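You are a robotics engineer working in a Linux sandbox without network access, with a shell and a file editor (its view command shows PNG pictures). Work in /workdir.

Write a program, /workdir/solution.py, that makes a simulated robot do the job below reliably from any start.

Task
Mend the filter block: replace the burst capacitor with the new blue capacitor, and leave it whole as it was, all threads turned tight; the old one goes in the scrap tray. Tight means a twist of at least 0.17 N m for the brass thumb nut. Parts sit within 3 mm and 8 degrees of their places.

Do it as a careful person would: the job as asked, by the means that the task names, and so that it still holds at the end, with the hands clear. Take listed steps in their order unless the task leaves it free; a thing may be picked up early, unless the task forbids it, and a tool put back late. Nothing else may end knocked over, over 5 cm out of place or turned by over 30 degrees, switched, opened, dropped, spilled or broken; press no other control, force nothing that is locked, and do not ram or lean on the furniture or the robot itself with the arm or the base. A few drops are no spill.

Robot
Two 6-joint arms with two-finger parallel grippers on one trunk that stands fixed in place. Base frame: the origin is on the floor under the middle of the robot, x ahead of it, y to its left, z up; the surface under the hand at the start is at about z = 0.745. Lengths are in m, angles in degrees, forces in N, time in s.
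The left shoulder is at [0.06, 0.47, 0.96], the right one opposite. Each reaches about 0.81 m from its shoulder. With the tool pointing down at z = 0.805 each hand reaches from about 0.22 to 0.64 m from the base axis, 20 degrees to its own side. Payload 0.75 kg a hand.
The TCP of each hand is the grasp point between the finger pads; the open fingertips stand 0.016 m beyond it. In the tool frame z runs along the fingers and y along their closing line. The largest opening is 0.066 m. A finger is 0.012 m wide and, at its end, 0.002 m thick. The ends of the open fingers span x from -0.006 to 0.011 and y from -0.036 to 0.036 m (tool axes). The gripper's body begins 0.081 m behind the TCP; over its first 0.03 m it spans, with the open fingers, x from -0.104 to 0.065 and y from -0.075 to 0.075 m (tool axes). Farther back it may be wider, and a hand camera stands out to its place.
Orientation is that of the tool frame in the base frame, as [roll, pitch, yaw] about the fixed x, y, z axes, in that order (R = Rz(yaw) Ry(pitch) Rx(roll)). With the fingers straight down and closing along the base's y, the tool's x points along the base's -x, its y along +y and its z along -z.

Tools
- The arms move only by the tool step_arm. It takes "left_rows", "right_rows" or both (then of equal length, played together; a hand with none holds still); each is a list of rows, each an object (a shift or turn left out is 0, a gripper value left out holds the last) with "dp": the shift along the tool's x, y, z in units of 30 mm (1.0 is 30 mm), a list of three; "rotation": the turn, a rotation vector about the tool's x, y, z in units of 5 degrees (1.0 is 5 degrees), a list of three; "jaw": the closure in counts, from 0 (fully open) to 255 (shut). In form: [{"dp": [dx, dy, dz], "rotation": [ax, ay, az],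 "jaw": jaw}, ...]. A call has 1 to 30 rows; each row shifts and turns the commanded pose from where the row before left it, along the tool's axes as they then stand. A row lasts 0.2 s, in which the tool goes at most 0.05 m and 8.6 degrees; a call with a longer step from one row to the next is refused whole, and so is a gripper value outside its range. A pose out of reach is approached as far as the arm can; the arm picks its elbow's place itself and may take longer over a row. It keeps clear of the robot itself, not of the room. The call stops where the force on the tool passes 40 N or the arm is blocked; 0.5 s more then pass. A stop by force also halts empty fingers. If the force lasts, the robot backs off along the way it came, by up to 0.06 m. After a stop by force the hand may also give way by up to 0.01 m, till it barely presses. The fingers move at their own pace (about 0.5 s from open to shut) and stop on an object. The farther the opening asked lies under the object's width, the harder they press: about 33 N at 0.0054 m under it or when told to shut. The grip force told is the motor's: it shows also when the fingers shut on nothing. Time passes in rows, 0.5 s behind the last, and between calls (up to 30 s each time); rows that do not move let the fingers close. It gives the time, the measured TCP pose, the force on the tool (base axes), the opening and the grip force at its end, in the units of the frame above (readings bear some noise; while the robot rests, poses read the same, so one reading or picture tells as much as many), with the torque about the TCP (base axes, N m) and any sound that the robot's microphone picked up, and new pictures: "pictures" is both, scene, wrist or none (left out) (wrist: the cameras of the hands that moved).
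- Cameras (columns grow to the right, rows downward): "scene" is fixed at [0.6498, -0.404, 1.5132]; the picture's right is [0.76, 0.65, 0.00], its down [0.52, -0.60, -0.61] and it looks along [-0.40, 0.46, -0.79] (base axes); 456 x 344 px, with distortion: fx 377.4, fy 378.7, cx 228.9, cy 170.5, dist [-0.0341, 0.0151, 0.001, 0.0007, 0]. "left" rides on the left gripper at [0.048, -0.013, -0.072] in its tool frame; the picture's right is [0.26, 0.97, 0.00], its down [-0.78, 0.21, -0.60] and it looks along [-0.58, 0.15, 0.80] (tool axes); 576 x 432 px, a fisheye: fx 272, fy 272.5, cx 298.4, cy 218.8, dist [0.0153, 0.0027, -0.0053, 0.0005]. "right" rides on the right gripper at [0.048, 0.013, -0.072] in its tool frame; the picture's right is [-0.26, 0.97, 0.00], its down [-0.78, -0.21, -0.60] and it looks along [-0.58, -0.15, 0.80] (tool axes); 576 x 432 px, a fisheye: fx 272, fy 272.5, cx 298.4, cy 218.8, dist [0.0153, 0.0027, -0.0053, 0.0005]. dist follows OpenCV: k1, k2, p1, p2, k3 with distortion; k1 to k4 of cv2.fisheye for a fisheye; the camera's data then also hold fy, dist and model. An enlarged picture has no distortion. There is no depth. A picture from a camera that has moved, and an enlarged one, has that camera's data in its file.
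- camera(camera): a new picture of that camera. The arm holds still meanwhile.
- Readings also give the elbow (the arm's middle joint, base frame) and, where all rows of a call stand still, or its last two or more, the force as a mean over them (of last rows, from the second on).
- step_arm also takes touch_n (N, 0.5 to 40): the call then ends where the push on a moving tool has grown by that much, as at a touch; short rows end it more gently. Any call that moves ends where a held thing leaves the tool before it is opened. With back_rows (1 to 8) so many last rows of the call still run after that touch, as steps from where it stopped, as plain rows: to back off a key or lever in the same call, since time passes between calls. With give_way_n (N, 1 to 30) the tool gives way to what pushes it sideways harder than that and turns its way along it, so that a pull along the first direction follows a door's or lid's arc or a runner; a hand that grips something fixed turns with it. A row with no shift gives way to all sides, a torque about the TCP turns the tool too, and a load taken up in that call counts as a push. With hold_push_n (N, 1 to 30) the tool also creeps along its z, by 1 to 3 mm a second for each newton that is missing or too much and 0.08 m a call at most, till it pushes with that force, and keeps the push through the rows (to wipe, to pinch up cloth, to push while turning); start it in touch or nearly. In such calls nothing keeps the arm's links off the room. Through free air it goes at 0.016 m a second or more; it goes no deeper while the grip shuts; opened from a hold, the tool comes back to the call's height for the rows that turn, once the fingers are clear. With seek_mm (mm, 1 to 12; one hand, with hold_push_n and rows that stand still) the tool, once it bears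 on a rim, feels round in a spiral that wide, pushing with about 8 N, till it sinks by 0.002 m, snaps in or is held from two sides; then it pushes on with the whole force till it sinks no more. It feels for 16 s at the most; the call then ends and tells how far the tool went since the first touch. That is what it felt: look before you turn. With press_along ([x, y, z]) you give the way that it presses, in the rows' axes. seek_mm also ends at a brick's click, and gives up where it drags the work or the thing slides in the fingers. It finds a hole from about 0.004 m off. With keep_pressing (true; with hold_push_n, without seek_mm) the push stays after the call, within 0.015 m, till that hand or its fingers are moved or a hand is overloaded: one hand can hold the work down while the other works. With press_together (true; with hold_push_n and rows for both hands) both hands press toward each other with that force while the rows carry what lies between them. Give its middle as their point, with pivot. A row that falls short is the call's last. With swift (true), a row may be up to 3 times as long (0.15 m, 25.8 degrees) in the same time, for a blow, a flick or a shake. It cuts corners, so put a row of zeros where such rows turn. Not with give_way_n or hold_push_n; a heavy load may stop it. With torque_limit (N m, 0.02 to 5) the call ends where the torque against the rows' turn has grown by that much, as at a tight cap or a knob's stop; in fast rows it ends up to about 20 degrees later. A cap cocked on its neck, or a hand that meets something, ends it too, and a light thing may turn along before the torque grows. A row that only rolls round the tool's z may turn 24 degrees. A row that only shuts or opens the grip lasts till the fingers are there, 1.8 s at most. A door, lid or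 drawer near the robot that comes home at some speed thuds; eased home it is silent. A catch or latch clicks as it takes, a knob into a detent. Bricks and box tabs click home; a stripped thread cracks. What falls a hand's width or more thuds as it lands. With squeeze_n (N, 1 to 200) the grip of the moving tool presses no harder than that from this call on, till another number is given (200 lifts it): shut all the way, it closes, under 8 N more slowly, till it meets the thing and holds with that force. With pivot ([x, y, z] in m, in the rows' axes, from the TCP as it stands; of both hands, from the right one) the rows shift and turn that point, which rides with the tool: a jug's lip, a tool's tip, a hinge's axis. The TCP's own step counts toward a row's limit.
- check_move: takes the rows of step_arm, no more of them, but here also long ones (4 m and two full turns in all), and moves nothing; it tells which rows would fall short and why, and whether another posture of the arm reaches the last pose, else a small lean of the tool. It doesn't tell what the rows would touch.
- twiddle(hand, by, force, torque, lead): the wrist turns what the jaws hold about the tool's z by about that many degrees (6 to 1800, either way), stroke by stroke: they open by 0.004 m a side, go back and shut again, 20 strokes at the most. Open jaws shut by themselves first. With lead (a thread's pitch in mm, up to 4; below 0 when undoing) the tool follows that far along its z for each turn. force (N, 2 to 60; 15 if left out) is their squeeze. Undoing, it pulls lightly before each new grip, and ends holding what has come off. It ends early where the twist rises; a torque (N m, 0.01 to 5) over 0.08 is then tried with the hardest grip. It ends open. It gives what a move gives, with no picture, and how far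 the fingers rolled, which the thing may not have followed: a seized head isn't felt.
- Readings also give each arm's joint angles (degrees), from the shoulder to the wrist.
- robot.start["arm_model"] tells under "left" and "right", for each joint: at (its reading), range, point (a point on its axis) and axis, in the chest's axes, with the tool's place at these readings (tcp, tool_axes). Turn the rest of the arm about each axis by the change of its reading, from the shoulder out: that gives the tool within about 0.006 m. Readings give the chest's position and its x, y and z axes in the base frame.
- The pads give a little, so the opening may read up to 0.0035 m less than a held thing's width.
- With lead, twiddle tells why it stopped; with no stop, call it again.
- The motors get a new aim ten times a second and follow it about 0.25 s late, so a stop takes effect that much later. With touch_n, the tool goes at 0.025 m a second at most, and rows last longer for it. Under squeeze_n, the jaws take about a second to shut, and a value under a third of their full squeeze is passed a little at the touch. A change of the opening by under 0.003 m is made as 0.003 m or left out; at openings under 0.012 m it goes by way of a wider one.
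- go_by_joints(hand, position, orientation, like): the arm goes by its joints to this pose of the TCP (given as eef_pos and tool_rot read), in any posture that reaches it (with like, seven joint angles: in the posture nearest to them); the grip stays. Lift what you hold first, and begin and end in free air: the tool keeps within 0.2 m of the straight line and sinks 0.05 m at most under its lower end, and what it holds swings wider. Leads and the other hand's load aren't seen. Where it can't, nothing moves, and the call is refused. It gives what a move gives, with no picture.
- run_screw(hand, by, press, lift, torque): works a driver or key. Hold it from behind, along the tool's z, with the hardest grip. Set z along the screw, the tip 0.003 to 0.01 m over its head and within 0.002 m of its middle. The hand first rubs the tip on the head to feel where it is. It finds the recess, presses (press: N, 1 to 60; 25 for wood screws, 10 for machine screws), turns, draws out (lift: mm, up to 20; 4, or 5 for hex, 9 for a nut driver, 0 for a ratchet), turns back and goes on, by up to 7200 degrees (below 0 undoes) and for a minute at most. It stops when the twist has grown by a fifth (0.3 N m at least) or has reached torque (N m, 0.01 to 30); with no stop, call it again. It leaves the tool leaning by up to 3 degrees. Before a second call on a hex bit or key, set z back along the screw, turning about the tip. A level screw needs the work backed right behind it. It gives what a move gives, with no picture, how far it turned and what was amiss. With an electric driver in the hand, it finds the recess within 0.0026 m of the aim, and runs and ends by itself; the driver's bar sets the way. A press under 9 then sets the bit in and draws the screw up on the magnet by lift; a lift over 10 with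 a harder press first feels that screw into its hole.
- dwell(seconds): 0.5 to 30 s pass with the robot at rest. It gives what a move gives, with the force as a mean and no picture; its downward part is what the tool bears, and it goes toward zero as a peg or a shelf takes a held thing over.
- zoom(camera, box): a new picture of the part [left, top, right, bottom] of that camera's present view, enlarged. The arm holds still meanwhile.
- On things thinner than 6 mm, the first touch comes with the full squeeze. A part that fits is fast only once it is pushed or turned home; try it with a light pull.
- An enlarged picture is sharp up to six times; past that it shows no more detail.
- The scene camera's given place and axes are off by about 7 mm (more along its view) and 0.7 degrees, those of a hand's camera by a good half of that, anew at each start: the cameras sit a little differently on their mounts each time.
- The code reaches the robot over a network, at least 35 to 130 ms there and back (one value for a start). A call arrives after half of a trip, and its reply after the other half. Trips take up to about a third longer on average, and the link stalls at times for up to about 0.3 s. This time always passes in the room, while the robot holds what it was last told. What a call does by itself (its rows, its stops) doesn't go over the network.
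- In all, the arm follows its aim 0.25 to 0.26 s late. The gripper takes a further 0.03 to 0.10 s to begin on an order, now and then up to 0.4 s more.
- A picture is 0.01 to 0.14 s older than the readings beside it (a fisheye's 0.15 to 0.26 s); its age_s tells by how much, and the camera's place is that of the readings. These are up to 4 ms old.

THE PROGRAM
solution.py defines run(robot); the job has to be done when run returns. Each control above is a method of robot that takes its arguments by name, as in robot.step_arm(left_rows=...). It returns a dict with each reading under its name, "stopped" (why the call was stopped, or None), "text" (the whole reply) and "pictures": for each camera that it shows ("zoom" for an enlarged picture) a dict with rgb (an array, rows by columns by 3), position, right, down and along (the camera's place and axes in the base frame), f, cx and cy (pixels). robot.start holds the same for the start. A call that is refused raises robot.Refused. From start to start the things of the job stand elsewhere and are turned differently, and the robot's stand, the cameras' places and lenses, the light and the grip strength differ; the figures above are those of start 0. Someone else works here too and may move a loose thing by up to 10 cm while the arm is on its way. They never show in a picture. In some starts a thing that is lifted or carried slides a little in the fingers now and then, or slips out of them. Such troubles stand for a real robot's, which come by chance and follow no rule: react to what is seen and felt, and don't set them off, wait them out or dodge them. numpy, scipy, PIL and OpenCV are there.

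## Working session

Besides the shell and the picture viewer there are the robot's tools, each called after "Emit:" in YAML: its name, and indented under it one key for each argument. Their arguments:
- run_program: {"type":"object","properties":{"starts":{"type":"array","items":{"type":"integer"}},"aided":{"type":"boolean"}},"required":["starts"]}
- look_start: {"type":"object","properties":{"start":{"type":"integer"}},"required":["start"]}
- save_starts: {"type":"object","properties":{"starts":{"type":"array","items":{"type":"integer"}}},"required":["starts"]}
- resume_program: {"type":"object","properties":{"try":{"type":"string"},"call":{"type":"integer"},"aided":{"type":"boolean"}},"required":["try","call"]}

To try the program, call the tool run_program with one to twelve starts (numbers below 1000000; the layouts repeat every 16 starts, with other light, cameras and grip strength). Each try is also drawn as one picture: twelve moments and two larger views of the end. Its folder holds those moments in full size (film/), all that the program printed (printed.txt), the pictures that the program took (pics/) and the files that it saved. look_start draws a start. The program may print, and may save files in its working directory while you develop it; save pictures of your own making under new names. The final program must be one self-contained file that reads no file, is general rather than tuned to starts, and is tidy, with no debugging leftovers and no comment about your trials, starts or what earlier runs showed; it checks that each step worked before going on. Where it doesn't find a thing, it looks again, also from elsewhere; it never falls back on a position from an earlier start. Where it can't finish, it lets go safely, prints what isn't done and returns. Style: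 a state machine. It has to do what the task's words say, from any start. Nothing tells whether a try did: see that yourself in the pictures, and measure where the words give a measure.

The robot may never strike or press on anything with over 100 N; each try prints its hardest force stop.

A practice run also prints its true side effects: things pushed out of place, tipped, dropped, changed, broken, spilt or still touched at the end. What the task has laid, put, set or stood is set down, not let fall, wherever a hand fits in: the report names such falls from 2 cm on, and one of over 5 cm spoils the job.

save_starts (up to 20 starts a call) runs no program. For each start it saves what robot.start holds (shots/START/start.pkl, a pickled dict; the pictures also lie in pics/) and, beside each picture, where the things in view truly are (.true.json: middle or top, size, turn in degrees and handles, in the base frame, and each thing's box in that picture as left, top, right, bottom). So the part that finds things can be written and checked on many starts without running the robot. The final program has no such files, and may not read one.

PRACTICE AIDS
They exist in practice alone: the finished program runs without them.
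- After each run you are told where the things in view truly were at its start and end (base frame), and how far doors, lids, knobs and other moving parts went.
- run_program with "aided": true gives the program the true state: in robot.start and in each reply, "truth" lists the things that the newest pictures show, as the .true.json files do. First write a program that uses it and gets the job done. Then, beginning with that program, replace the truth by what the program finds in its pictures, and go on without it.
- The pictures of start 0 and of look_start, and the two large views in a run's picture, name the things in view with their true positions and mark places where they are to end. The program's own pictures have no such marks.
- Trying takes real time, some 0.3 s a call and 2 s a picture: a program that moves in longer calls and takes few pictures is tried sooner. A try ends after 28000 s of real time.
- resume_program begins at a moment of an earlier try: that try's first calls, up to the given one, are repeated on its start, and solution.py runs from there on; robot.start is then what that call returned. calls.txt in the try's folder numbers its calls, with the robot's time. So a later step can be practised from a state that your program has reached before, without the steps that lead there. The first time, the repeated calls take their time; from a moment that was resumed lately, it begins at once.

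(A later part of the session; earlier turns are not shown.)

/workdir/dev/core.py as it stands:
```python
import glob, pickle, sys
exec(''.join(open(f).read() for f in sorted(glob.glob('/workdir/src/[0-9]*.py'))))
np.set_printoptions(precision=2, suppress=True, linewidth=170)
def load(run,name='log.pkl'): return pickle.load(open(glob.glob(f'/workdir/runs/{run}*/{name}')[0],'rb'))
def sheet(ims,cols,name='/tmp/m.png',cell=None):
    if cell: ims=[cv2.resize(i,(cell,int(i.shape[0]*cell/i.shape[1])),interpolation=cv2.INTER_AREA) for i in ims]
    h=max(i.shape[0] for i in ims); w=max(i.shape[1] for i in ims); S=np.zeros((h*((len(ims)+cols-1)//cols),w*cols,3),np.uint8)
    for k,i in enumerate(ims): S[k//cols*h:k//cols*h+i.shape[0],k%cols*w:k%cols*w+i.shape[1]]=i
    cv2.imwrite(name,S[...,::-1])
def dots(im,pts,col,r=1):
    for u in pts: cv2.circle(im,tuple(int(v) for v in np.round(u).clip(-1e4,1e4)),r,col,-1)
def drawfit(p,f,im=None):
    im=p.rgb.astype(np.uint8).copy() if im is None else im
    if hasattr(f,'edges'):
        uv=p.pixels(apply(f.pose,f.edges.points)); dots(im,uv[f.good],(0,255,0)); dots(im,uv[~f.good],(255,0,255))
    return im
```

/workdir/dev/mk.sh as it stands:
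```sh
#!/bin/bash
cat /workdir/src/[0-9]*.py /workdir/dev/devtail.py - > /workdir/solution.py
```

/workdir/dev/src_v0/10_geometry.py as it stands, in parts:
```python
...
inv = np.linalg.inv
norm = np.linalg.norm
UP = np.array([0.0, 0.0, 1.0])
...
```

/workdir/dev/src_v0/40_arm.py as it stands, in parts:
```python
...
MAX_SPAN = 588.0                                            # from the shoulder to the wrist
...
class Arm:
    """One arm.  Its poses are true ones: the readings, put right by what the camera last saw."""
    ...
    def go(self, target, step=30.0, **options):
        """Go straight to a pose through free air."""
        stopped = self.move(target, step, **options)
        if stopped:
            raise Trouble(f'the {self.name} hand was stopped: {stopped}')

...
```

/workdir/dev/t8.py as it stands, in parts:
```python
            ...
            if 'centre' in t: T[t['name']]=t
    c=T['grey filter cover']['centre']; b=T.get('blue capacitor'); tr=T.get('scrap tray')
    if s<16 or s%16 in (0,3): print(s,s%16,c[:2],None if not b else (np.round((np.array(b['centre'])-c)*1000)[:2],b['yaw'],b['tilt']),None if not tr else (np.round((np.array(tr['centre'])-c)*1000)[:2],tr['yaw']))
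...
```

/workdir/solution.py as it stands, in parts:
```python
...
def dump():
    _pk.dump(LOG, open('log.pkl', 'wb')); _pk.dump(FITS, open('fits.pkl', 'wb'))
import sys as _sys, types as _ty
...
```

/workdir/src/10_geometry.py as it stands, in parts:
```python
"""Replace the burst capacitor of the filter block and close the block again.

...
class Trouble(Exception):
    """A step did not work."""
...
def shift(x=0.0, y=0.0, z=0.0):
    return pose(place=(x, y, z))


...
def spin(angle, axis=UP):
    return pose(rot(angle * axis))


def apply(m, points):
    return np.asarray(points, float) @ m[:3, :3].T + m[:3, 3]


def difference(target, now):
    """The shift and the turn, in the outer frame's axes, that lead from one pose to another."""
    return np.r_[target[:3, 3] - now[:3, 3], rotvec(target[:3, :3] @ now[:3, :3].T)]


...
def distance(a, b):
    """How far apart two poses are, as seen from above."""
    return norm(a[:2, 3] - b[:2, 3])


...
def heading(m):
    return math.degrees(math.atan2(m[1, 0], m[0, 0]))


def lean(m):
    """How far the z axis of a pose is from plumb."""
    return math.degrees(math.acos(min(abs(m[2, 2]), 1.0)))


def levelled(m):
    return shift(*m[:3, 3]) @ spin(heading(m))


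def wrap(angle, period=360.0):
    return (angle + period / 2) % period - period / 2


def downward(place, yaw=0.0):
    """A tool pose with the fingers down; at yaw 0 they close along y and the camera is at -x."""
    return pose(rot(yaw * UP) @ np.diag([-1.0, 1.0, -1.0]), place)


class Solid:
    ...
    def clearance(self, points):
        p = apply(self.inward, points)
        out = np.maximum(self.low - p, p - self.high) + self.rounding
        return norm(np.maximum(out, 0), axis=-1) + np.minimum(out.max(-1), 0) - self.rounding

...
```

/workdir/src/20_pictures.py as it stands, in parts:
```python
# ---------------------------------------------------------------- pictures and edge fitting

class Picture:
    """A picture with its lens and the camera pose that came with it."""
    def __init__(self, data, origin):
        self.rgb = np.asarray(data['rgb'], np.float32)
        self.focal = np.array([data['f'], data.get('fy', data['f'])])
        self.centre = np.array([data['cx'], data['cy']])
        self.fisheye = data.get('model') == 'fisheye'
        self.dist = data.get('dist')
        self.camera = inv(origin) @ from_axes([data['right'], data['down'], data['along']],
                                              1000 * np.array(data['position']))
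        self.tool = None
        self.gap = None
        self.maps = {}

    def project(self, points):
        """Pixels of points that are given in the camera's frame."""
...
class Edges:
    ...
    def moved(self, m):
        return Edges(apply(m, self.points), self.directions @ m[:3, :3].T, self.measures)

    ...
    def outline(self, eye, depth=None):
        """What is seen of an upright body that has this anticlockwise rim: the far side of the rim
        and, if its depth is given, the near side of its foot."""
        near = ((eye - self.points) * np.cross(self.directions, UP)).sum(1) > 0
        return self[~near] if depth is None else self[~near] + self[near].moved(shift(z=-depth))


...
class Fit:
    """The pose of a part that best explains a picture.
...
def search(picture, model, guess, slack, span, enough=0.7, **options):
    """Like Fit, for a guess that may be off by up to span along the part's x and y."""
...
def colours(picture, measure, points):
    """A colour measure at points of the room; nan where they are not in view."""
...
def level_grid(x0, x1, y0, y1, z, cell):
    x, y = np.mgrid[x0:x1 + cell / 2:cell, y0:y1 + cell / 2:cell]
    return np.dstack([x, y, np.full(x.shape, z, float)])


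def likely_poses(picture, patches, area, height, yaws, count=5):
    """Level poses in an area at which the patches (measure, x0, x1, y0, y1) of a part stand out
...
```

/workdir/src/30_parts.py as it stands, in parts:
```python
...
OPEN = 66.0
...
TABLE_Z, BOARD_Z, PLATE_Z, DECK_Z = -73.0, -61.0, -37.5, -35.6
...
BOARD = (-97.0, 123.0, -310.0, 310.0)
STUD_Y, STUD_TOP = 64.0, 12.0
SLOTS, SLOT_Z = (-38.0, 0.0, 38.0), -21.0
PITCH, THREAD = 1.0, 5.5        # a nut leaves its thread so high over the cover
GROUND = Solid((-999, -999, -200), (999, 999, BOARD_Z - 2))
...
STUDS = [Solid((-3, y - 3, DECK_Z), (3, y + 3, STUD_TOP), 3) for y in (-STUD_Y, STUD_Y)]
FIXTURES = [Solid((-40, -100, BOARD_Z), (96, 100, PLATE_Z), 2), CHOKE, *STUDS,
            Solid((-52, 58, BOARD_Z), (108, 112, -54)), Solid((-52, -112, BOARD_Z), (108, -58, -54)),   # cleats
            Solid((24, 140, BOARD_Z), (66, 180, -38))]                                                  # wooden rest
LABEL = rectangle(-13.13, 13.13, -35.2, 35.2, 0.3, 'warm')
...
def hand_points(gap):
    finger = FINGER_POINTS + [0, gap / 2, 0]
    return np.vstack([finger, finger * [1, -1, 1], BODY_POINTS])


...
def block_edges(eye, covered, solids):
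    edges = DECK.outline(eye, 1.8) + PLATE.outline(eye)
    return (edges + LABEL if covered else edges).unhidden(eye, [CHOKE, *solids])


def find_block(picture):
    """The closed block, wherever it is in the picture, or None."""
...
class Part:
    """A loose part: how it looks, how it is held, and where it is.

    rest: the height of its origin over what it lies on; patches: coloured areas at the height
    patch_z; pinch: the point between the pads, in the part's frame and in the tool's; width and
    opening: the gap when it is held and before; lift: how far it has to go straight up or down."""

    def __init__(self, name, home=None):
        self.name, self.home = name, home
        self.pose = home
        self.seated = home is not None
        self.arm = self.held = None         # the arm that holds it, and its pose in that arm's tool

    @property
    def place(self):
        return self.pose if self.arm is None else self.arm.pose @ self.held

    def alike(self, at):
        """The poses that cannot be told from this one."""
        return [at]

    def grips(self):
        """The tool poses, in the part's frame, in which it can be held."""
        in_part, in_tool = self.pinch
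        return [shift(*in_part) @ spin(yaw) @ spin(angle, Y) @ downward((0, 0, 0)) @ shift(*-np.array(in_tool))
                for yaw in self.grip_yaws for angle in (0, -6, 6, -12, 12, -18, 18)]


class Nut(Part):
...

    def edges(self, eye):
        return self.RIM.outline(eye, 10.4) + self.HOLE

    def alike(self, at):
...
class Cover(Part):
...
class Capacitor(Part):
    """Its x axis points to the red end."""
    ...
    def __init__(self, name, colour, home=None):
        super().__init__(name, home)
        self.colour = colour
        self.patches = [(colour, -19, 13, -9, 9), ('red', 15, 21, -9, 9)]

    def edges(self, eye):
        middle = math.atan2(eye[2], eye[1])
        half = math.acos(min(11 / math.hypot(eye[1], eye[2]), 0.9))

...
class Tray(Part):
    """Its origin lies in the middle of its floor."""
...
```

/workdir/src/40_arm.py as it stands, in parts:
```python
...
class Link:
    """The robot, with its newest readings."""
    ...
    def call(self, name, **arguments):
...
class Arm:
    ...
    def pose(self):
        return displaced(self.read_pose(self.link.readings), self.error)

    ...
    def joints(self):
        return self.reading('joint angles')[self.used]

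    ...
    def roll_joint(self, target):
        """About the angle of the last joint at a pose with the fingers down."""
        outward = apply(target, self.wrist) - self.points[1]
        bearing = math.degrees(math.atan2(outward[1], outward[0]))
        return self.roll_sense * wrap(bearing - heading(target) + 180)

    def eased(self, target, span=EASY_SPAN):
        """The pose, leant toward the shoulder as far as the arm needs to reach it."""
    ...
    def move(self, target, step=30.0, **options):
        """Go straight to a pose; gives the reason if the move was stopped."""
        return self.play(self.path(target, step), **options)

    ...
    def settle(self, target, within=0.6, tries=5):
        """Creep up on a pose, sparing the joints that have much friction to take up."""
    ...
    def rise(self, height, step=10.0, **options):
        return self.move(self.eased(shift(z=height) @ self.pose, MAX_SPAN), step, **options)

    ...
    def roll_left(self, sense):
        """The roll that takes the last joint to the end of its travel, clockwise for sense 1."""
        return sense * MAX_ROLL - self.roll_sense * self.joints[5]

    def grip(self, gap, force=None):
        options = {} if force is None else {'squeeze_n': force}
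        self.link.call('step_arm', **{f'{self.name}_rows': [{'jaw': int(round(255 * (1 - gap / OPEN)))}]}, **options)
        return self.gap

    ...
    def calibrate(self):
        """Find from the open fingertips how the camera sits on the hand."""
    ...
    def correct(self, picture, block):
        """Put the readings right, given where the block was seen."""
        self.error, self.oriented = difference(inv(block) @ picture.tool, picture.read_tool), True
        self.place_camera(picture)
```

```bash
cd /workdir; cat > src/50_bench.py <<'EOF'
# ---------------------------------------------------------------- finding and handling parts

SAFE_Z = 52.0                   # the TCP travels at this height, or higher with the cover
AREA = (-150, 190, -350, 350)   # where loose parts are looked for
VIEWS = [downward((x, y, 130)) for x in (-30, 70) for y in (0, -115, 115, -230, 230)]


class Bench:
    """What is known of the things on the board, and the ways of handling them."""

    def __init__(self, robot):
        self.link = Link(robot)
        self.arms = [Arm(self.link, 'left'), Arm(self.link, 'right')]
        self.nuts = [Nut('left nut', shift(y=STUD_Y)), Nut('right nut', shift(y=-STUD_Y))]
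        self.cover = Cover('cover', SAME)
        self.fitted = [Capacitor('capacitor', 'blue', shift(0, y, SLOT_Z)) for y in SLOTS]
        self.new = Capacitor('new capacitor', 'blue')
        self.tray = Tray('scrap tray')
        self.parts = [*self.nuts, self.cover, *self.fitted, self.new, self.tray]

    def solids(self, but=None):
        return [solid.moved(part.place) for part in self.parts if part is not but and part.pose is not None
                for solid in part.solids]

    def load(self, arm):
        return next((part for part in self.parts if part.arm is arm), None)

    # seeing

    def look(self, arm):
        """Take a picture and, if the block is in it, put the arm's readings right by it."""
        picture, solids = arm.picture(), self.solids() + STUDS
        slack = (4, 4, 3, 1.5, 1.5, 1.5) if arm.oriented else (15, 15, 10, 4, 4, 4)
        fit = search(picture, lambda eye: block_edges(eye, self.cover.seated, solids), SAME, slack, 2.5 * slack[0],
                     pivot=picture.tool[:3, 3])
        picture.spread = fit.spread[:3].max() if fit.share > 0.55 else math.inf
        if picture.spread < 4:
            arm.correct(picture, fit.pose)
        return picture

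    def recognise(self, part, picture):
        """Note where a part that lies about is, if it is in the picture."""
        slack = (6, 6, 4, 1, 1, 10)
        best = None if part.pose is None else search(picture, part.edges, part.pose, slack, 6)
        for surface in (BOARD_Z, PLATE_Z, 0.0):
            if best is not None and best.share > 0.65:
                break
            height = surface + part.rest + part.patch_z
            for score, guess in likely_poses(picture, part.patches, AREA, height, part.yaws):
                taken = any(type(other) is type(part) and other is not part and other.pose is not None
                            and distance(other.place, guess) < 20 for other in self.parts)
                if score > 0.12 and not taken:
                    fit = Fit(picture, part.edges, guess @ shift(z=-part.patch_z), slack)
                    best = fit if best is None or fit.share > best.share + 0.05 else best
        if best is None or best.share < 0.5:
            return False
        part.lay(best.pose)
        return True

    def find(self, part):
        """Look for a part from one place after another, the likeliest first."""
        near = SAME if part.pose is None else part.pose
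        for view in sorted(VIEWS, key=lambda view: distance(view @ shift(-10), near)):
            arm = min(self.arms, key=lambda arm: arm.span(view))
            if self.load(arm) is None and arm.span(view) < EASY_SPAN + 80:
                self.travel(arm, arm.eased(view), OPEN)
                if self.recognise(part, self.look(arm)):
                    return
        raise Trouble(f'the {part.name} is nowhere to be seen')

    def regard(self, part):
        """See how a part sits in the fingers."""
        arm, held = part.arm, part.held
        self.check_grip(part)
        edges = part.edges(apply(inv(held), arm.mount[:3, 3]))
        picture = arm.picture(apply(part.place, edges.points[norm(edges.points, axis=1) < 45] * 1.2))
        fit = search(picture, lambda eye: part.edges(apply(inv(held), eye)).moved(held), picture.tool,
                     (4, 0.7, 3, 1, 5, 1), 6, 0.55, pivot=part.pinch[1], reaches=(30, 18, 10, 5, 4))
        if fit.share > 0.35:
            part.held = inv(picture.tool) @ fit.pose @ held
        return fit.share > 0.35

    # choosing

    def strain(self, arm, tool, part, gap, solids):
        """How awkward a tool pose is; infinite if it cannot be had."""
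        span, roll = max(arm.span(tool), arm.span(shift(z=part.lift) @ tool)), abs(arm.roll_joint(tool))
        if span > MAX_SPAN or roll > MAX_ROLL:
            return math.inf
        points = apply(tool, hand_points(gap))
        room = min(solid.clearance(points).min() for solid in solids)
        return lean(tool) / 4 + max(0.0, span - 580) / 4 + roll / 100 + max(0.0, 4 - room) ** 2

    def best_goal(self, arm, part, held, goals):
        """The least strain with which a part, held so, gets to one of the goals, and that goal."""
        solids, best = [GROUND, *FIXTURES, *self.solids(part)], (math.inf, None)
        for goal in sorted(goals, key=lambda goal: lean(goal @ inv(held))):
            tool = goal @ inv(held)
            if lean(tool) / 4 >= best[0]:
                break
            best = min(best, (self.strain(arm, tool, part, part.opening, solids), goal), key=lambda pair: pair[0])
        return best

    def plan(self, part, goals):
        """The arm and the tool pose with which to take a part to one of the goals, with its pose in
        the tool; None if no arm can."""
        solids, grips = [GROUND, *FIXTURES, *self.solids(part)], part.grips()
        options = [(self.strain(arm, at @ grip, part, part.opening, solids), arm, at, k)
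                   for arm in self.arms for at in part.alike(part.pose) for k, grip in enumerate(grips)]
        least, best, onward = 60.0, None, {}
        for strain, arm, at, k in sorted(options, key=lambda option: option[0]):
            if strain >= least:
                break
            if (arm, k) not in onward:
                onward[arm, k] = self.best_goal(arm, part, inv(grips[k]), goals)[0]
            if strain + onward[arm, k] < least:
                least, best = strain + onward[arm, k], (arm, at @ grips[k], inv(grips[k]))
        return best

    def free_spots(self, part, arms, kept=()):
        """Goals at the best free place on the board that these arms can reach."""
        solids, body = [*FIXTURES, *self.solids(part), *kept], part.solids[0]
        foot = np.vstack([*level_grid(-1, 1, -1, 1, 0, 0.25)]) * body.high + body.low[2] * UP + 4 * UP
        places = np.vstack([*level_grid(*BOARD, BOARD_Z + part.rest, 6)])
        costs = norm(places[:, :2] - part.place[:2, 3], axis=1) / 40
        for arm in arms:
            spans = norm(places + (0, 0, 215) - arm.points[1] - arm.error[:3], axis=1)
            costs = costs + np.maximum(spans - 575, 0) / 3
        options = []
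        for yaw in (0, 90, -90):
            points = places[:, None] + apply(spin(yaw), foot)
            room = np.min([solid.clearance(points).min(1) for solid in solids], axis=0)
            margin = np.minimum(points[..., :2] - BOARD[::2], BOARD[1::2] - points[..., :2]).min((1, 2))
            total = costs + (np.maximum(35 - room, 0) / 10) ** 2 + (np.maximum(12 - margin, 0) / 5) ** 2 + abs(yaw) / 90
            total[(room < 8) | (margin < 3)] = math.inf
            options.append((total.min(), shift(*places[total.argmin()]) @ spin(yaw)))
        return part.alike(min(options, key=lambda option: option[0])[1])

    # moving

    def travel(self, arm, target, jaw=None):
        """Take a hand to a pose, over everything on the board and with the other hand out of the way."""
        for other in self.arms:
            if other is not arm and distance(other.pose, other.home) > 40:
                self.cross(other, other.home)
        self.cross(arm, target, jaw)

    def cross(self, arm, target, jaw=None):
        load = self.load(arm)
        height, step = SAFE_Z + 12 * (load is self.cover), 30.0 if load is None else 18.0
        way = difference(target, arm.pose)
        if norm(way[:2]) > 12 or norm(way[3:]) > 15:
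            for end in (arm.pose, target):
                if end[2, 3] < height - 5:
                    arm.go(arm.eased(shift(z=height - end[2, 3]) @ end), step)
        arm.go(target, step, jaw=jaw, rest=2)
        if load is not None:
            self.check_grip(load)

    def check_grip(self, part):
        if part.arm.gap < part.width - 6:
            part.lay(levelled(shift(z=BOARD_Z + part.rest - part.place[2, 3]) @ part.place))
            raise Trouble(f'the {part.name} is not in the fingers')

    def pick(self, part, goals):
        """Take hold of a part and lift it, so that it can go to one of the goals; False if no arm can."""
        for _ in range(5):
            plan = self.plan(part, goals)
            if plan is None:
                return False
            arm, tool, held = plan
            if self.close_in(arm, part, inv(part.pose) @ tool):
                break
        else:
            raise Trouble(f'the {part.name} does not stay in sight')
        tool = self.aim
        arm.settle(tool @ shift(z=-20), 0.7, 3)
        if arm.move(tool, 4, touch_n=12):
            raise Trouble(f'the fingers met something beside the {part.name}')
        arm.settle(tool, 0.9, 2)
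        off = (inv(arm.pose) @ tool)[:3, 3]
        if not part.width - 3 < arm.grip(0, 200) < part.width + 4:
            raise Trouble(f'the fingers did not close on the {part.name}')
        part.arm, part.held = arm, shift(off[0], 0, off[2]) @ held
        self.lift(part)
        return True

    def close_in(self, arm, part, grip):
        """Bring the open fingers just over a part; False if it is not quite where it was thought."""
        expected = part.pose
        for height in (48, 20):
            self.travel(arm, arm.eased(part.pose @ grip @ shift(z=-height), MAX_SPAN), part.opening)
            picture = self.look(arm)
            if not part.seated and not self.recognise(part, picture):
                self.find(part)
                return False
            miss = difference(part.pose, expected)
            if norm(miss[:3]) > 9 or norm(miss[3:]) > 10:
                return False
        self.aim = part.pose @ grip
        return True

    def lift(self, part):
        arm, start = part.arm, part.arm.pose[2, 3]
        for extra, step in ((0, 2.0), (8, 4.0)):
            stopped = arm.rise(start + part.lift + extra - arm.pose[2, 3], step)
            if stopped:
                break
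        part.seated = False
        self.check_grip(part)
        if stopped:
            raise Trouble(f'the {part.name} does not come away: {stopped}')

    def hold(self, part, goals):
        """Get a part into a hand that can take it to one of the goals; gives the best of them."""
        for _ in range(3):
            if part.arm is not None or self.pick(part, goals):
                goal = self.best_goal(part.arm, part, part.held, goals)[1]
                if goal is not None:
                    return goal
            spots = self.free_spots(part, self.arms)
            if part.arm is None and not self.pick(part, spots):
                break
            self.set_down(part, self.best_goal(part.arm, part, part.held, spots)[1])
        raise Trouble(f'neither hand can take the {part.name} where it has to go')

    def release(self, part, at):
        arm = part.arm
        arm.grip(part.opening)
        part.lay(at)
        arm.go(arm.eased(arm.pose @ shift(z=-24), MAX_SPAN), 6)

    def set_down(self, part, goal):
        if goal is None:
            raise Trouble(f'there is no place for the {part.name}')
        arm = part.arm
        self.travel(arm, arm.eased(shift(z=30) @ goal @ inv(part.held), MAX_SPAN))
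        self.look(arm)
        self.regard(part)
        tool = goal @ inv(part.held)
        arm.go(shift(z=12) @ tool, 6)
        stopped = arm.move(shift(z=-14) @ tool, 2, touch_n=4)
        self.check_grip(part)
        if not stopped or arm.pose[2, 3] - tool[2, 3] > 8:
            raise Trouble(f'the {part.name} did not come to rest where it should')
        self.release(part, levelled(part.place))

    def line_up(self, part, goal, height):
        """Bring a held part to this height over its goal."""
        arm, above = part.arm, shift(z=height) @ goal
        self.travel(arm, arm.eased(shift(z=10) @ above @ inv(part.held), MAX_SPAN))
        for _ in range(4):
            sure = self.look(arm).spread < 1.0
            if not self.regard(part):
                raise Trouble(f'the {part.name} cannot be made out in the fingers')
            miss = difference(above, part.place)
            if sure and norm(miss[:2]) < 0.5 and abs(miss[2]) < 2 and norm(miss[3:]) < 1.5:
                return
            arm.settle(above @ inv(part.held), 0.35)


EOF
cat > src/60_job.py <<'EOF'
# ---------------------------------------------------------------- the job

STROKE = 2 * MAX_ROLL
TIGHT = 0.27                    # N m


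class Job(Bench):
    """The states of the job.  Each gives the next one, and may be entered again after trouble."""

    def __init__(self, robot):
        super().__init__(robot)
        self.old = self.slot = None

    def find_the_block(self):
        for picture in self.first_pictures():
            block = find_block(picture)
            if block is not None:
                self.link.origin = self.link.origin @ shift(*block[:2, 3]) @ spin(heading(block))
                self.arms = [Arm(self.link, arm.name) for arm in self.arms]
                return self.get_ready
        raise Trouble('the filter block is nowhere to be seen')

    def first_pictures(self):
        yield Picture(self.link.start['pictures']['scene'], self.link.origin)
        self.go_home()
        yield Picture(self.link.call('camera', camera='scene')['pictures']['scene'], self.link.origin)
        for arm, x in itertools.product(self.arms, (330, 430)):
            self.travel(arm, arm.eased(downward((x, arm.side * 90, 190))))
            yield arm.picture()

    def get_ready(self):
        for arm, part in zip(self.arms, (self.new, self.tray)):
            for x, y, z in ((-30, 170, 110), (-10, 130, 90), (-60, 210, 130)):
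                self.travel(arm, arm.eased(downward((x, arm.side * y, z))), OPEN)
                if not arm.calibrated:
                    arm.calibrate()
                picture = self.look(arm)
                if arm.calibrated and arm.oriented:
                    break
            else:
                raise Trouble(f'the {arm.name} camera cannot be set right')
            self.recognise(part, picture)
        for part in (self.tray, self.new):
            if part.pose is None:
                self.find(part)
        return self.undo_nut

    # opening the block

    def reach_round(self, nut):
        """Set the open fingers round a nut on its stud; gives the arm."""
        top = nut.home @ downward((0, 0, 18 + nut.height))
        arm = min(self.arms, key=lambda arm: arm.span(top))
        self.travel(arm, arm.eased(shift(z=26) @ top, MAX_SPAN), nut.opening)
        self.look(arm)
        arm.settle(arm.eased(shift(z=15) @ top, MAX_SPAN), 1.0, 2)
        self.look(arm)
        arm.settle(arm.eased(shift(z=15) @ top, MAX_SPAN), 0.7, 2)
        if arm.move(arm.eased(top, MAX_SPAN), 4, touch_n=12):
            raise Trouble(f'the fingers met something beside the {nut.name}')
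        return arm

    def regrip(self, arm, nut, sense, force):
        """Take a fresh hold of a nut, with the wrist wound back for a stroke in this sense."""
        if arm.gap < nut.opening - 5:
            arm.grip(nut.opening)
        arm.roll(arm.roll_left(-sense))
        top = nut.home @ downward((0, 0, 18 + nut.height), heading(arm.pose) - 180)
        arm.settle(arm.eased(top, MAX_SPAN), 0.9, 2)
        if not nut.width - 3 < arm.grip(0, force) < nut.width + 3:
            raise Trouble(f'the fingers did not close on the {nut.name}')

    def undo_nut(self):
        nut = next(nut for nut in self.nuts if nut.seated)
        arm = self.reach_round(nut)
        for _ in range(12):
            self.regrip(arm, nut, -1, 30)
            before = nut.height
            nut.turns += STROKE / 360
            if arm.roll(-STROKE, nut.height - before):
                raise Trouble(f'the {nut.name} does not turn')
            if nut.turns * PITCH > THREAD + 0.5:
                start = arm.pose
                if not arm.rise(nut.lift, 2, touch_n=12):
                    nut.arm, nut.held, nut.seated = arm, inv(nut.grips()[0]), False
                    self.moving = nut
                    return self.put_aside
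                arm.move(start, 3)
        raise Trouble(f'the {nut.name} does not come off')

    def put_aside(self):
        part = self.moving
        arms = [part.arm or min(self.arms, key=lambda arm: arm.span(part.pose @ downward((0, 0, 0))))]
        kept = []
        if part is not self.cover:
            spot = self.free_spots(self.cover, self.arms[:1])[0]
            kept = [solid.moved(spot) for solid in self.cover.solids]
        self.set_down(part, self.hold(part, self.free_spots(part, arms, kept)))
        if any(nut.seated for nut in self.nuts):
            return self.undo_nut
        self.moving = self.cover
        return self.put_aside if self.cover.seated else self.inspect

    def inspect(self):
        """Tell the burst capacitor from the sound ones, and which way the red ends point."""
        for x, z in ((15, 55), (30, 70), (0, 80)):
            view = downward((x, 0, z))
            arm = min(self.arms, key=lambda arm: arm.span(view))
            self.travel(arm, arm.eased(view), OPEN)
            picture = self.look(arm)
            blues = [np.nanmedian(colours(picture, 'blue', level_grid(-12, 12, y - 6, y + 6, SLOT_Z + 10, 1)))
                     for y in SLOTS]
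            reds = [[np.nanmedian(colours(picture, 'red', level_grid(x - 1, x + 1, y - 6, y + 6, SLOT_Z + 10, 1)))
                     for x in (-18, 18)] for y in SLOTS]
            print(blues, reds)
            order = np.argsort(blues)
            if picture.spread < 2 and blues[order[1]] - blues[order[0]] > 0.2:
                self.old = self.fitted[order[0]]
                self.old.name, self.old.colour = 'burst capacitor', 'dark'
                self.slot = self.old.home
                return self.scrap_old
        raise Trouble('no burst capacitor can be made out')

    # the exchange

    def tray_goals(self):
        return [self.tray.pose @ shift(x, y, 11 + 19 * math.sin(math.radians(abs(tilt))))
                @ spin(yaw) @ spin(tilt, Y) @ spin(roll, X)
                for tilt, roll in ((0, 0), (-10, 0), (10, 0), (-20, 0), (20, 0), (-30, 0), (30, 0))
                for x, y in ((0, 0), (-13, -23), (-13, 23), (13, -23), (13, 23)) for yaw in range(0, 360, 30)]

    def scrap_old(self):
        self.set_down(self.old, self.hold(self.old, self.tray_goals()))
        return self.seat_new

    def seat_new(self):
        return None

    def go_home(self):
        for arm in self.arms:
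            self.cross(arm, arm.home)

    def recover(self):
        """After trouble: note what has left the fingers, and get the hands up into free air."""
        self.link.call('dwell', seconds=1.0)
        for arm in self.arms:
            part = self.load(arm)
            try:
                if part is not None:
                    self.check_grip(part)
            except Trouble:
                part = None
            if part is None and 8 < arm.gap < 60:
                arm.grip(min(arm.gap + 10, OPEN))
            if arm.pose[2, 3] < SAFE_Z:
                arm.rise(SAFE_Z - arm.pose[2, 3], 5)

    def run(self):
        state, troubles = self.find_the_block, 0
        while state is not None:
            try:
                state, troubles = state(), 0
            except Trouble as trouble:
                print(f'{state.__name__}: {trouble}')
                troubles += 1
                self.recover()
                if troubles > 3:
                    break
        self.go_home()


def run(robot):
    Job(robot).run()
EOF
python3 - <<'EOF'
s=open('/workdir/src/30_parts.py').read()
s=s.replace('''    def alike(self, at):
        """The poses that cannot be told from this one."""
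''','''    def lay(self, at):
        """Note that it lies loose at this pose."""
        self.pose, self.arm, self.seated = at, None, False

    def alike(self, at):
        """The poses that cannot be told from this one."""
''')
s=s.replace('''    def edges(self, eye):
        return self.RIM.outline(eye, 10.4) + self.HOLE
''','''    @property
    def height(self):
        return min(max(self.turns * PITCH, 0.0), THREAD)

    def edges(self, eye):
        return self.RIM.outline(eye, 10.4) + self.HOLE
''')
s=s.replace('''    def edges(self, eye):
        return LABEL + circle''','''    def lay(self, at):
        super().lay(at @ spin(180 * (abs(wrap(heading(at) - heading(self.place))) > 90)))

    def edges(self, eye):
        return LABEL + circle''')
s=s.replace('''        self.colour = colour
        self.patches = [(colour, -19, 13, -9, 9), ('red', 15, 21, -9, 9)]
''','''        self.colour = colour

    @property
    def patches(self):
        return [(self.colour, -19, 13, -9, 9), ('red', 15, 21, -9, 9)]
''')
open('/workdir/src/30_parts.py','w').write(s)
s=open('/workdir/src/20_pictures.py').read()
s=s.replace('''        self.tool = None
        self.gap = None
''','''        self.tool = self.read_tool = self.gap = self.spread = None
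''')
open('/workdir/src/20_pictures.py','w').write(s)
EOF
cat > dev/devtail.py <<'EOF'

# ================= dev only
import pickle as _pk, time as _tm, sys as _sys, types as _ty, traceback as _tb, builtins as _bi
np.set_printoptions(precision=2, suppress=True, linewidth=200)
LOG = []; FITS = []; PICS = []; BASE = 0; _OUT = open('trace.txt', 'w')
def note(*a): _bi.print(*a, file=_OUT, flush=True)
def print(*a): _bi.print(*a); note('>>', *a)
_call = Link.call
def _logged(self, name, **k):
    o = _call(self, name, **k); LOG.append((name, '', k, o))
    h = 'left' if 'left_rows' in k else 'right' if 'right_rows' in k else None
    if h and JOB:
        a = [a for a in JOB[0].arms if a.name == h][0]; P = a.pose
        opts = {n: v for n, v in k.items() if 'rows' not in n}
        snd = [l for l in o['text'].split('\n') if any(w in l.lower() for w in ('sound', 'heard', 'click', 'thud', 'crack', 'micro'))]
        note(f"  #{BASE + len(LOG)} t={o['time']:.0f} {h[0]} {_sys._getframe(1).f_code.co_name}/{_who()} n={len(k[h + '_rows'])} {opts or ''} p={P[:3,3].round(1)} tilt={np.degrees(P[:2,2]).round(1)} j={a.joints[5]:.0f} sp={a.span(P):.0f} F={o[h+'_ft_force']} tw={a.twist:.2f} gap={a.gap:.1f} {str(o['stopped'] or '')[:150]} {snd or ''}")
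    return o
def _who():
    f = _sys._getframe(2)
    while f and not isinstance(f.f_locals.get('self'), Bench): f = f.f_back
    return f.f_code.co_name if f else ''
Link.call = _logged
JOB = []
_init = Fit.__init__
def _fit(self, picture, *a, **k):
    _init(self, picture, *a, **k)
    self.n = len(LOG) - 1
    if hasattr(self, 'edges'): FITS.append((len(LOG) - 1, _who(), picture.project(apply(inv(picture.camera) @ self.pose, self.edges.points)).astype(np.float32), self.good, self.share, self.spread))
Fit.__init__ = _fit
def _best():
    c = [f for f in FITS if f[0] == len(LOG) - 1 and f[1] == _sys._getframe(1).f_code.co_name[1:]]
    return f'share {max(f[4] for f in c):.2f} of {len(c)}' if c else 'no fit'
def truth(word):
    for n, t, k, o in LOG[::-1]:
        if o.get('pictures'):
            return [(apply(inv(JOB[0].link.origin), 1000 * np.array(x['centre'])).round(0).tolist(), x.get('yaw'), x.get('tilt')) for x in o.get('truth', []) if word in x['name'] and 'centre' in x]
def _word(p): return {'Nut': 'nut', 'Cover': 'cover', 'Tray': 'tray'}.get(type(p).__name__, 'burst' if 'burst' in p.name else 'blue cap')
_l0 = Bench.look
def _look(self, arm):
    p = _l0(self, arm); PICS.append((len(LOG) - 1, p.camera, p.tool, p.gap)); note(f'    look #{BASE + len(LOG)} {_best()} spread {p.spread:.2f} err {arm.error}'); return p
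Bench.look = _look
_r0 = Bench.recognise
def _recognise(self, part, picture):
    ok = _r0(self, part, picture); note(f'    recognise {part.name} {ok} {_best()}', '' if part.pose is None else f'{part.pose[:3,3]} yaw {heading(part.pose):.0f} lean {lean(part.pose):.1f}', truth(_word(part))); return ok
Bench.recognise = _recognise
_g0 = Bench.regard
def _regard(self, part):
    b = part.held; ok = _g0(self, part); PICS.append((len(LOG) - 1, part.arm.pose @ part.arm.mount, part.arm.pose, part.arm.gap))
    note(f'    regard #{BASE + len(LOG)} {part.name} {ok} {_best()} held {part.held[:3,3]} change {difference(part.held, b)} place {part.place[:3,3]}', truth(_word(part))); return ok
Bench.regard = _regard
def _mod():
    m = _ty.ModuleType(__name__); m.__dict__.update(globals()); _sys.modules[__name__] = m
def snap(name):
    _mod(); job = JOB[0]; link = job.link
    r, link.robot = link.robot, None
    try: _pk.dump(job, open(f'snap_{BASE + len(LOG)}.pkl', 'wb'))
    finally: link.robot = r
    note(f'== {name} at call {BASE + len(LOG)}')
def restore(robot, run, base):
    global BASE
    import glob
    BASE = base; _mod()
    job = _pk.load(open(glob.glob(f'/workdir/runs/{run}*/snap_{base}.pkl')[0], 'rb'))
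    job.link.robot = robot; JOB[:] = [job]
    return job
def dump():
    _pk.dump(LOG, open('log.pkl', 'wb')); _pk.dump(FITS, open('fits.pkl', 'wb')); _pk.dump(PICS, open('pics.pkl', 'wb'))
def _wrap_state(name):
    f = getattr(Job, name)
    def g(self): snap(name); return f(self)
    g.__name__ = name; setattr(Job, name, g)
for _n in ('get_ready undo_nut put_aside inspect scrap_old seat_new seat_cover seat_nut tighten_nut check_all').split():
    if hasattr(Job, _n): _wrap_state(_n)
def run(robot):
    t = _tm.time()
    try:
        JOB[:] = [Job(robot)]; JOB[0].run()
    except Exception:
        note(_tb.format_exc()); raise
    finally:
        dump(); note('real', _tm.time() - t, 'cpu', _tm.process_time())
EOF
cd dev; ./mk.sh </dev/null; cat > t11.py <<'EOF'
from core import *
import time
class R:
    Refused=Exception
for s in (0,1,3,4,9,10):
    r=R(); r.start=pickle.load(open(f'/workdir/shots/{s}/start.pkl','rb'))
    j=Job(r); t=time.time(); j.find_the_block(); print(s,j.link.origin[:3,3],heading(j.link.origin),round(time.time()-t,1))
    import json
    T={t['name']:t for c in ('scene','left','right') for t in json.load(open(f'/workdir/shots/{s}/pics/000_{c}.true.json'))['things'] if 'centre' in t}
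    c=np.array(T['grey filter cover']['centre'])*1000; j.link.origin=shift(c[0],c[1],818); j.arms=[Arm(j.link,a.name) for a in j.arms]
    b=np.array(T['blue capacitor']['centre'])*1000-c; j.new.lay(shift(b[0],b[1],-50)@spin(T['blue capacitor']['yaw']+90)); j.tray.lay(shift(23,-225,-57))
    def sh(tag,p,goals):
        t=time.time(); r=j.plan(p,goals)
        if r is None: print('  ',tag,None); return
        c,g=j.best_goal(r[0],p,r[2],goals); T=g@inv(r[2])
        print('  ',tag,r[0].name,'pick lean %.0f yaw %.0f j %.0f span %.0f'%(lean(r[1]),heading(r[1])-180,r[0].roll_joint(r[1]),r[0].span(r[1])),'goal',g[:3,3],'yaw %.0f lean %.0f cost %.1f'%(heading(g),lean(T),c),round(time.time()-t,1)); return g
    t=time.time(); spot=j.free_spots(j.cover,j.arms[:1])[0]; kept=[x.moved(spot) for x in j.cover.solids]
    for n in j.nuts:
        arm=min(j.arms,key=lambda a:a.span(n.pose@downward((0,0,18))))
        n.lay(sh(n.name,n,j.free_spots(n,[arm],kept)))
    arm=min(j.arms,key=lambda a:a.span(downward((0,0,0))))
    j.cover.lay(sh('cover',j.cover,j.free_spots(j.cover,[arm])))
    j.old=j.fitted[1]; g=sh('old',j.old,j.tray_goals()); j.old.pose=None
    sh('new',j.new,j.new.alike(shift(z=SLOT_Z)))
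EOF
python3 t11.py
```

```text
0 [370.86  40.14 818.  ] -0.2657545174129628 0.3
   left nut left pick lean 0 yaw -60 j -10 span 496 goal [-73.  26. -61.] yaw -30 lean 0 cost 0.3 0.1
   right nut right pick lean 0 yaw -300 j -6 span 543 goal [ -73. -160.  -61.] yaw 60 lean 0 cost 0.1 0.1
   cover left pick lean 0 yaw -90 j -35 span 546 goal [-37. 218. -25.] yaw 0 lean 0 cost 0.5 0.0
   old right pick lean 8 yaw 0 j 56 span 569 goal [  36. -248.  -46.] yaw 30 lean 0 cost 0.1 0.4
   new left pick lean 0 yaw -99 j -70 span 471 goal [  0.   0. -21.] yaw 0 lean 0 cost 0.5 0.1
1 [482.2 132.5 818. ] 0.0789891522817856 0.3
   left nut left pick lean 0 yaw -30 j 4 span 504 goal [-73.  26. -61.] yaw -30 lean 0 cost 0.1 0.1
   right nut left pick lean 0 yaw -30 j 14 span 584 goal [-73. -22. -61.] yaw -30 lean 0 cost 0.2 0.1
   cover left pick lean 0 yaw -90 j -50 span 541 goal [-43. 218. -25.] yaw 0 lean 0 cost 0.7 0.0
   old left pick lean 0 yaw 0 j 39 span 540 goal [  10.  -202.   -36.5] yaw -60 lean 30 cost 9.4 0.5
   new left pick lean 0 yaw -324 j 49 span 467 goal [  0.   0. -21.] yaw 0 lean 0 cost 0.4 0.1
3 [421.26  74.65 818.  ] 0.6296346592398452 0.3
   left nut left pick lean 0 yaw -30 j 12 span 495 goal [-73.  26. -61.] yaw -30 lean 0 cost 0.2 0.1
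   right nut left pick lean 0 yaw -60 j -9 span 588 goal [-73. -22. -61.] yaw -30 lean 0 cost 0.2 0.1
   cover left pick lean 0 yaw -90 j -43 span 539 goal [-37. 218. -25.] yaw 0 lean 0 cost 0.6 0.0
   old left pick lean 6 yaw 0 j 48 span 523 goal [  10.  -202.   -36.5] yaw -60 lean 36 cost 9.0 0.6
   new left pick lean 0 yaw -356 j 52 span 428 goal [  0.   0. -21.] yaw 0 lean 0 cost 0.5 0.1
4 [422.24 -12.71 818.  ] 0.26817334377198826 0.3
   left nut left pick lean 0 yaw -60 j -11 span 566 goal [-25. 158. -61.] yaw -30 lean 0 cost 0.1 0.1
   right nut right pick lean 0 yaw -300 j -13 span 536 goal [ -73. -160.  -61.] yaw 30 lean 0 cost 0.1 0.1
   cover right pick lean 0 yaw -270 j -39 span 584 goal [ -97. -310.  -25.] yaw 0 lean 0 cost 0.6 0.0
   old right pick lean 4 yaw 0 j 50 span 571 goal [  23. -225.  -46.] yaw 30 lean 0 cost 0.0 0.3
   new left pick lean 0 yaw -30 j 6 span 436 goal [  0.   0. -21.] yaw 0 lean 12 cost 4.5 0.1
9 [410.71 180.87 818.  ] 0.01621274076416317 0.3
   left nut left pick lean 0 yaw -30 j 2 span 436 goal [-73.  26. -61.] yaw -30 lean 0 cost 0.1 0.1
   right nut left pick lean 0 yaw -30 j 14 span 514 goal [ -73. -160.  -61.] yaw -60 lean 0 cost 0.0 0.1
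   cover left pick lean 0 yaw -90 j -51 span 471 goal [-37. 218. -25.] yaw 0 lean 0 cost 0.8 0.0
   old left pick lean 0 yaw 0 j 38 span 470 goal [  10.  -202.   -42.7] yaw -60 lean 10 cost 4.2 0.4
   new left pick lean 0 yaw -86 j -35 span 452 goal [  0.   0. -21.] yaw 0 lean 0 cost 0.4 0.2
10 [420.14 137.97 818.  ] -0.172574935042507 0.3
   left nut left pick lean 0 yaw -30 j 7 span 464 goal [-73. 152. -61.] yaw -30 lean 0 cost 0.0 0.1
   right nut left pick lean 0 yaw -60 j -12 span 550 goal [ -73. -154.  -61.] yaw -60 lean 0 cost 0.0 0.1
   cover left pick lean 0 yaw -90 j -47 span 504 goal [  5. 242. -25.] yaw 90 lean 0 cost 0.1 0.0
   old left pick lean 6 yaw 0 j 41 span 519 goal [  10.  -202.   -36.5] yaw -60 lean 24 cost 6.1 0.4
   new left pick lean 0 yaw -333 j 53 span 394 goal [  0.   0. -21.] yaw 0 lean 0 cost 0.4 0.1
```

```bash
cd /workdir; python3 - <<'EOF'
s=open('/workdir/src/50_bench.py').read()
s=s.replace('''        return part.alike(min(options, key=lambda option: option[0])[1])
''','''        cost, spot = min(options, key=lambda option: option[0])
        return part.alike(spot) if cost < 40 else []
''')
open('/workdir/src/50_bench.py','w').write(s)
s=open('/workdir/src/60_job.py').read()
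i=s.index("        arms = [part.arm or"); j=s.index("        if any(nut.seated")
s=s[:i]+'''        kept = [solid.moved(spot) for spot in self.free_spots(self.cover, self.arms[:1])
                for solid in self.cover.solids if part is not self.cover]
        spots = [spot for arm in ([part.arm] if part.arm else self.arms) for spot in self.free_spots(part, [arm], kept)]
        self.set_down(part, self.hold(part, spots))
'''+s[j:]
open('/workdir/src/60_job.py','w').write(s)
EOF
cd dev; ./mk.sh </dev/null
free -g
```

```text
               total        used        free      shared  buff/cache   available
Mem:               3           0           3           0           0           3
Swap:              0           0           0
```

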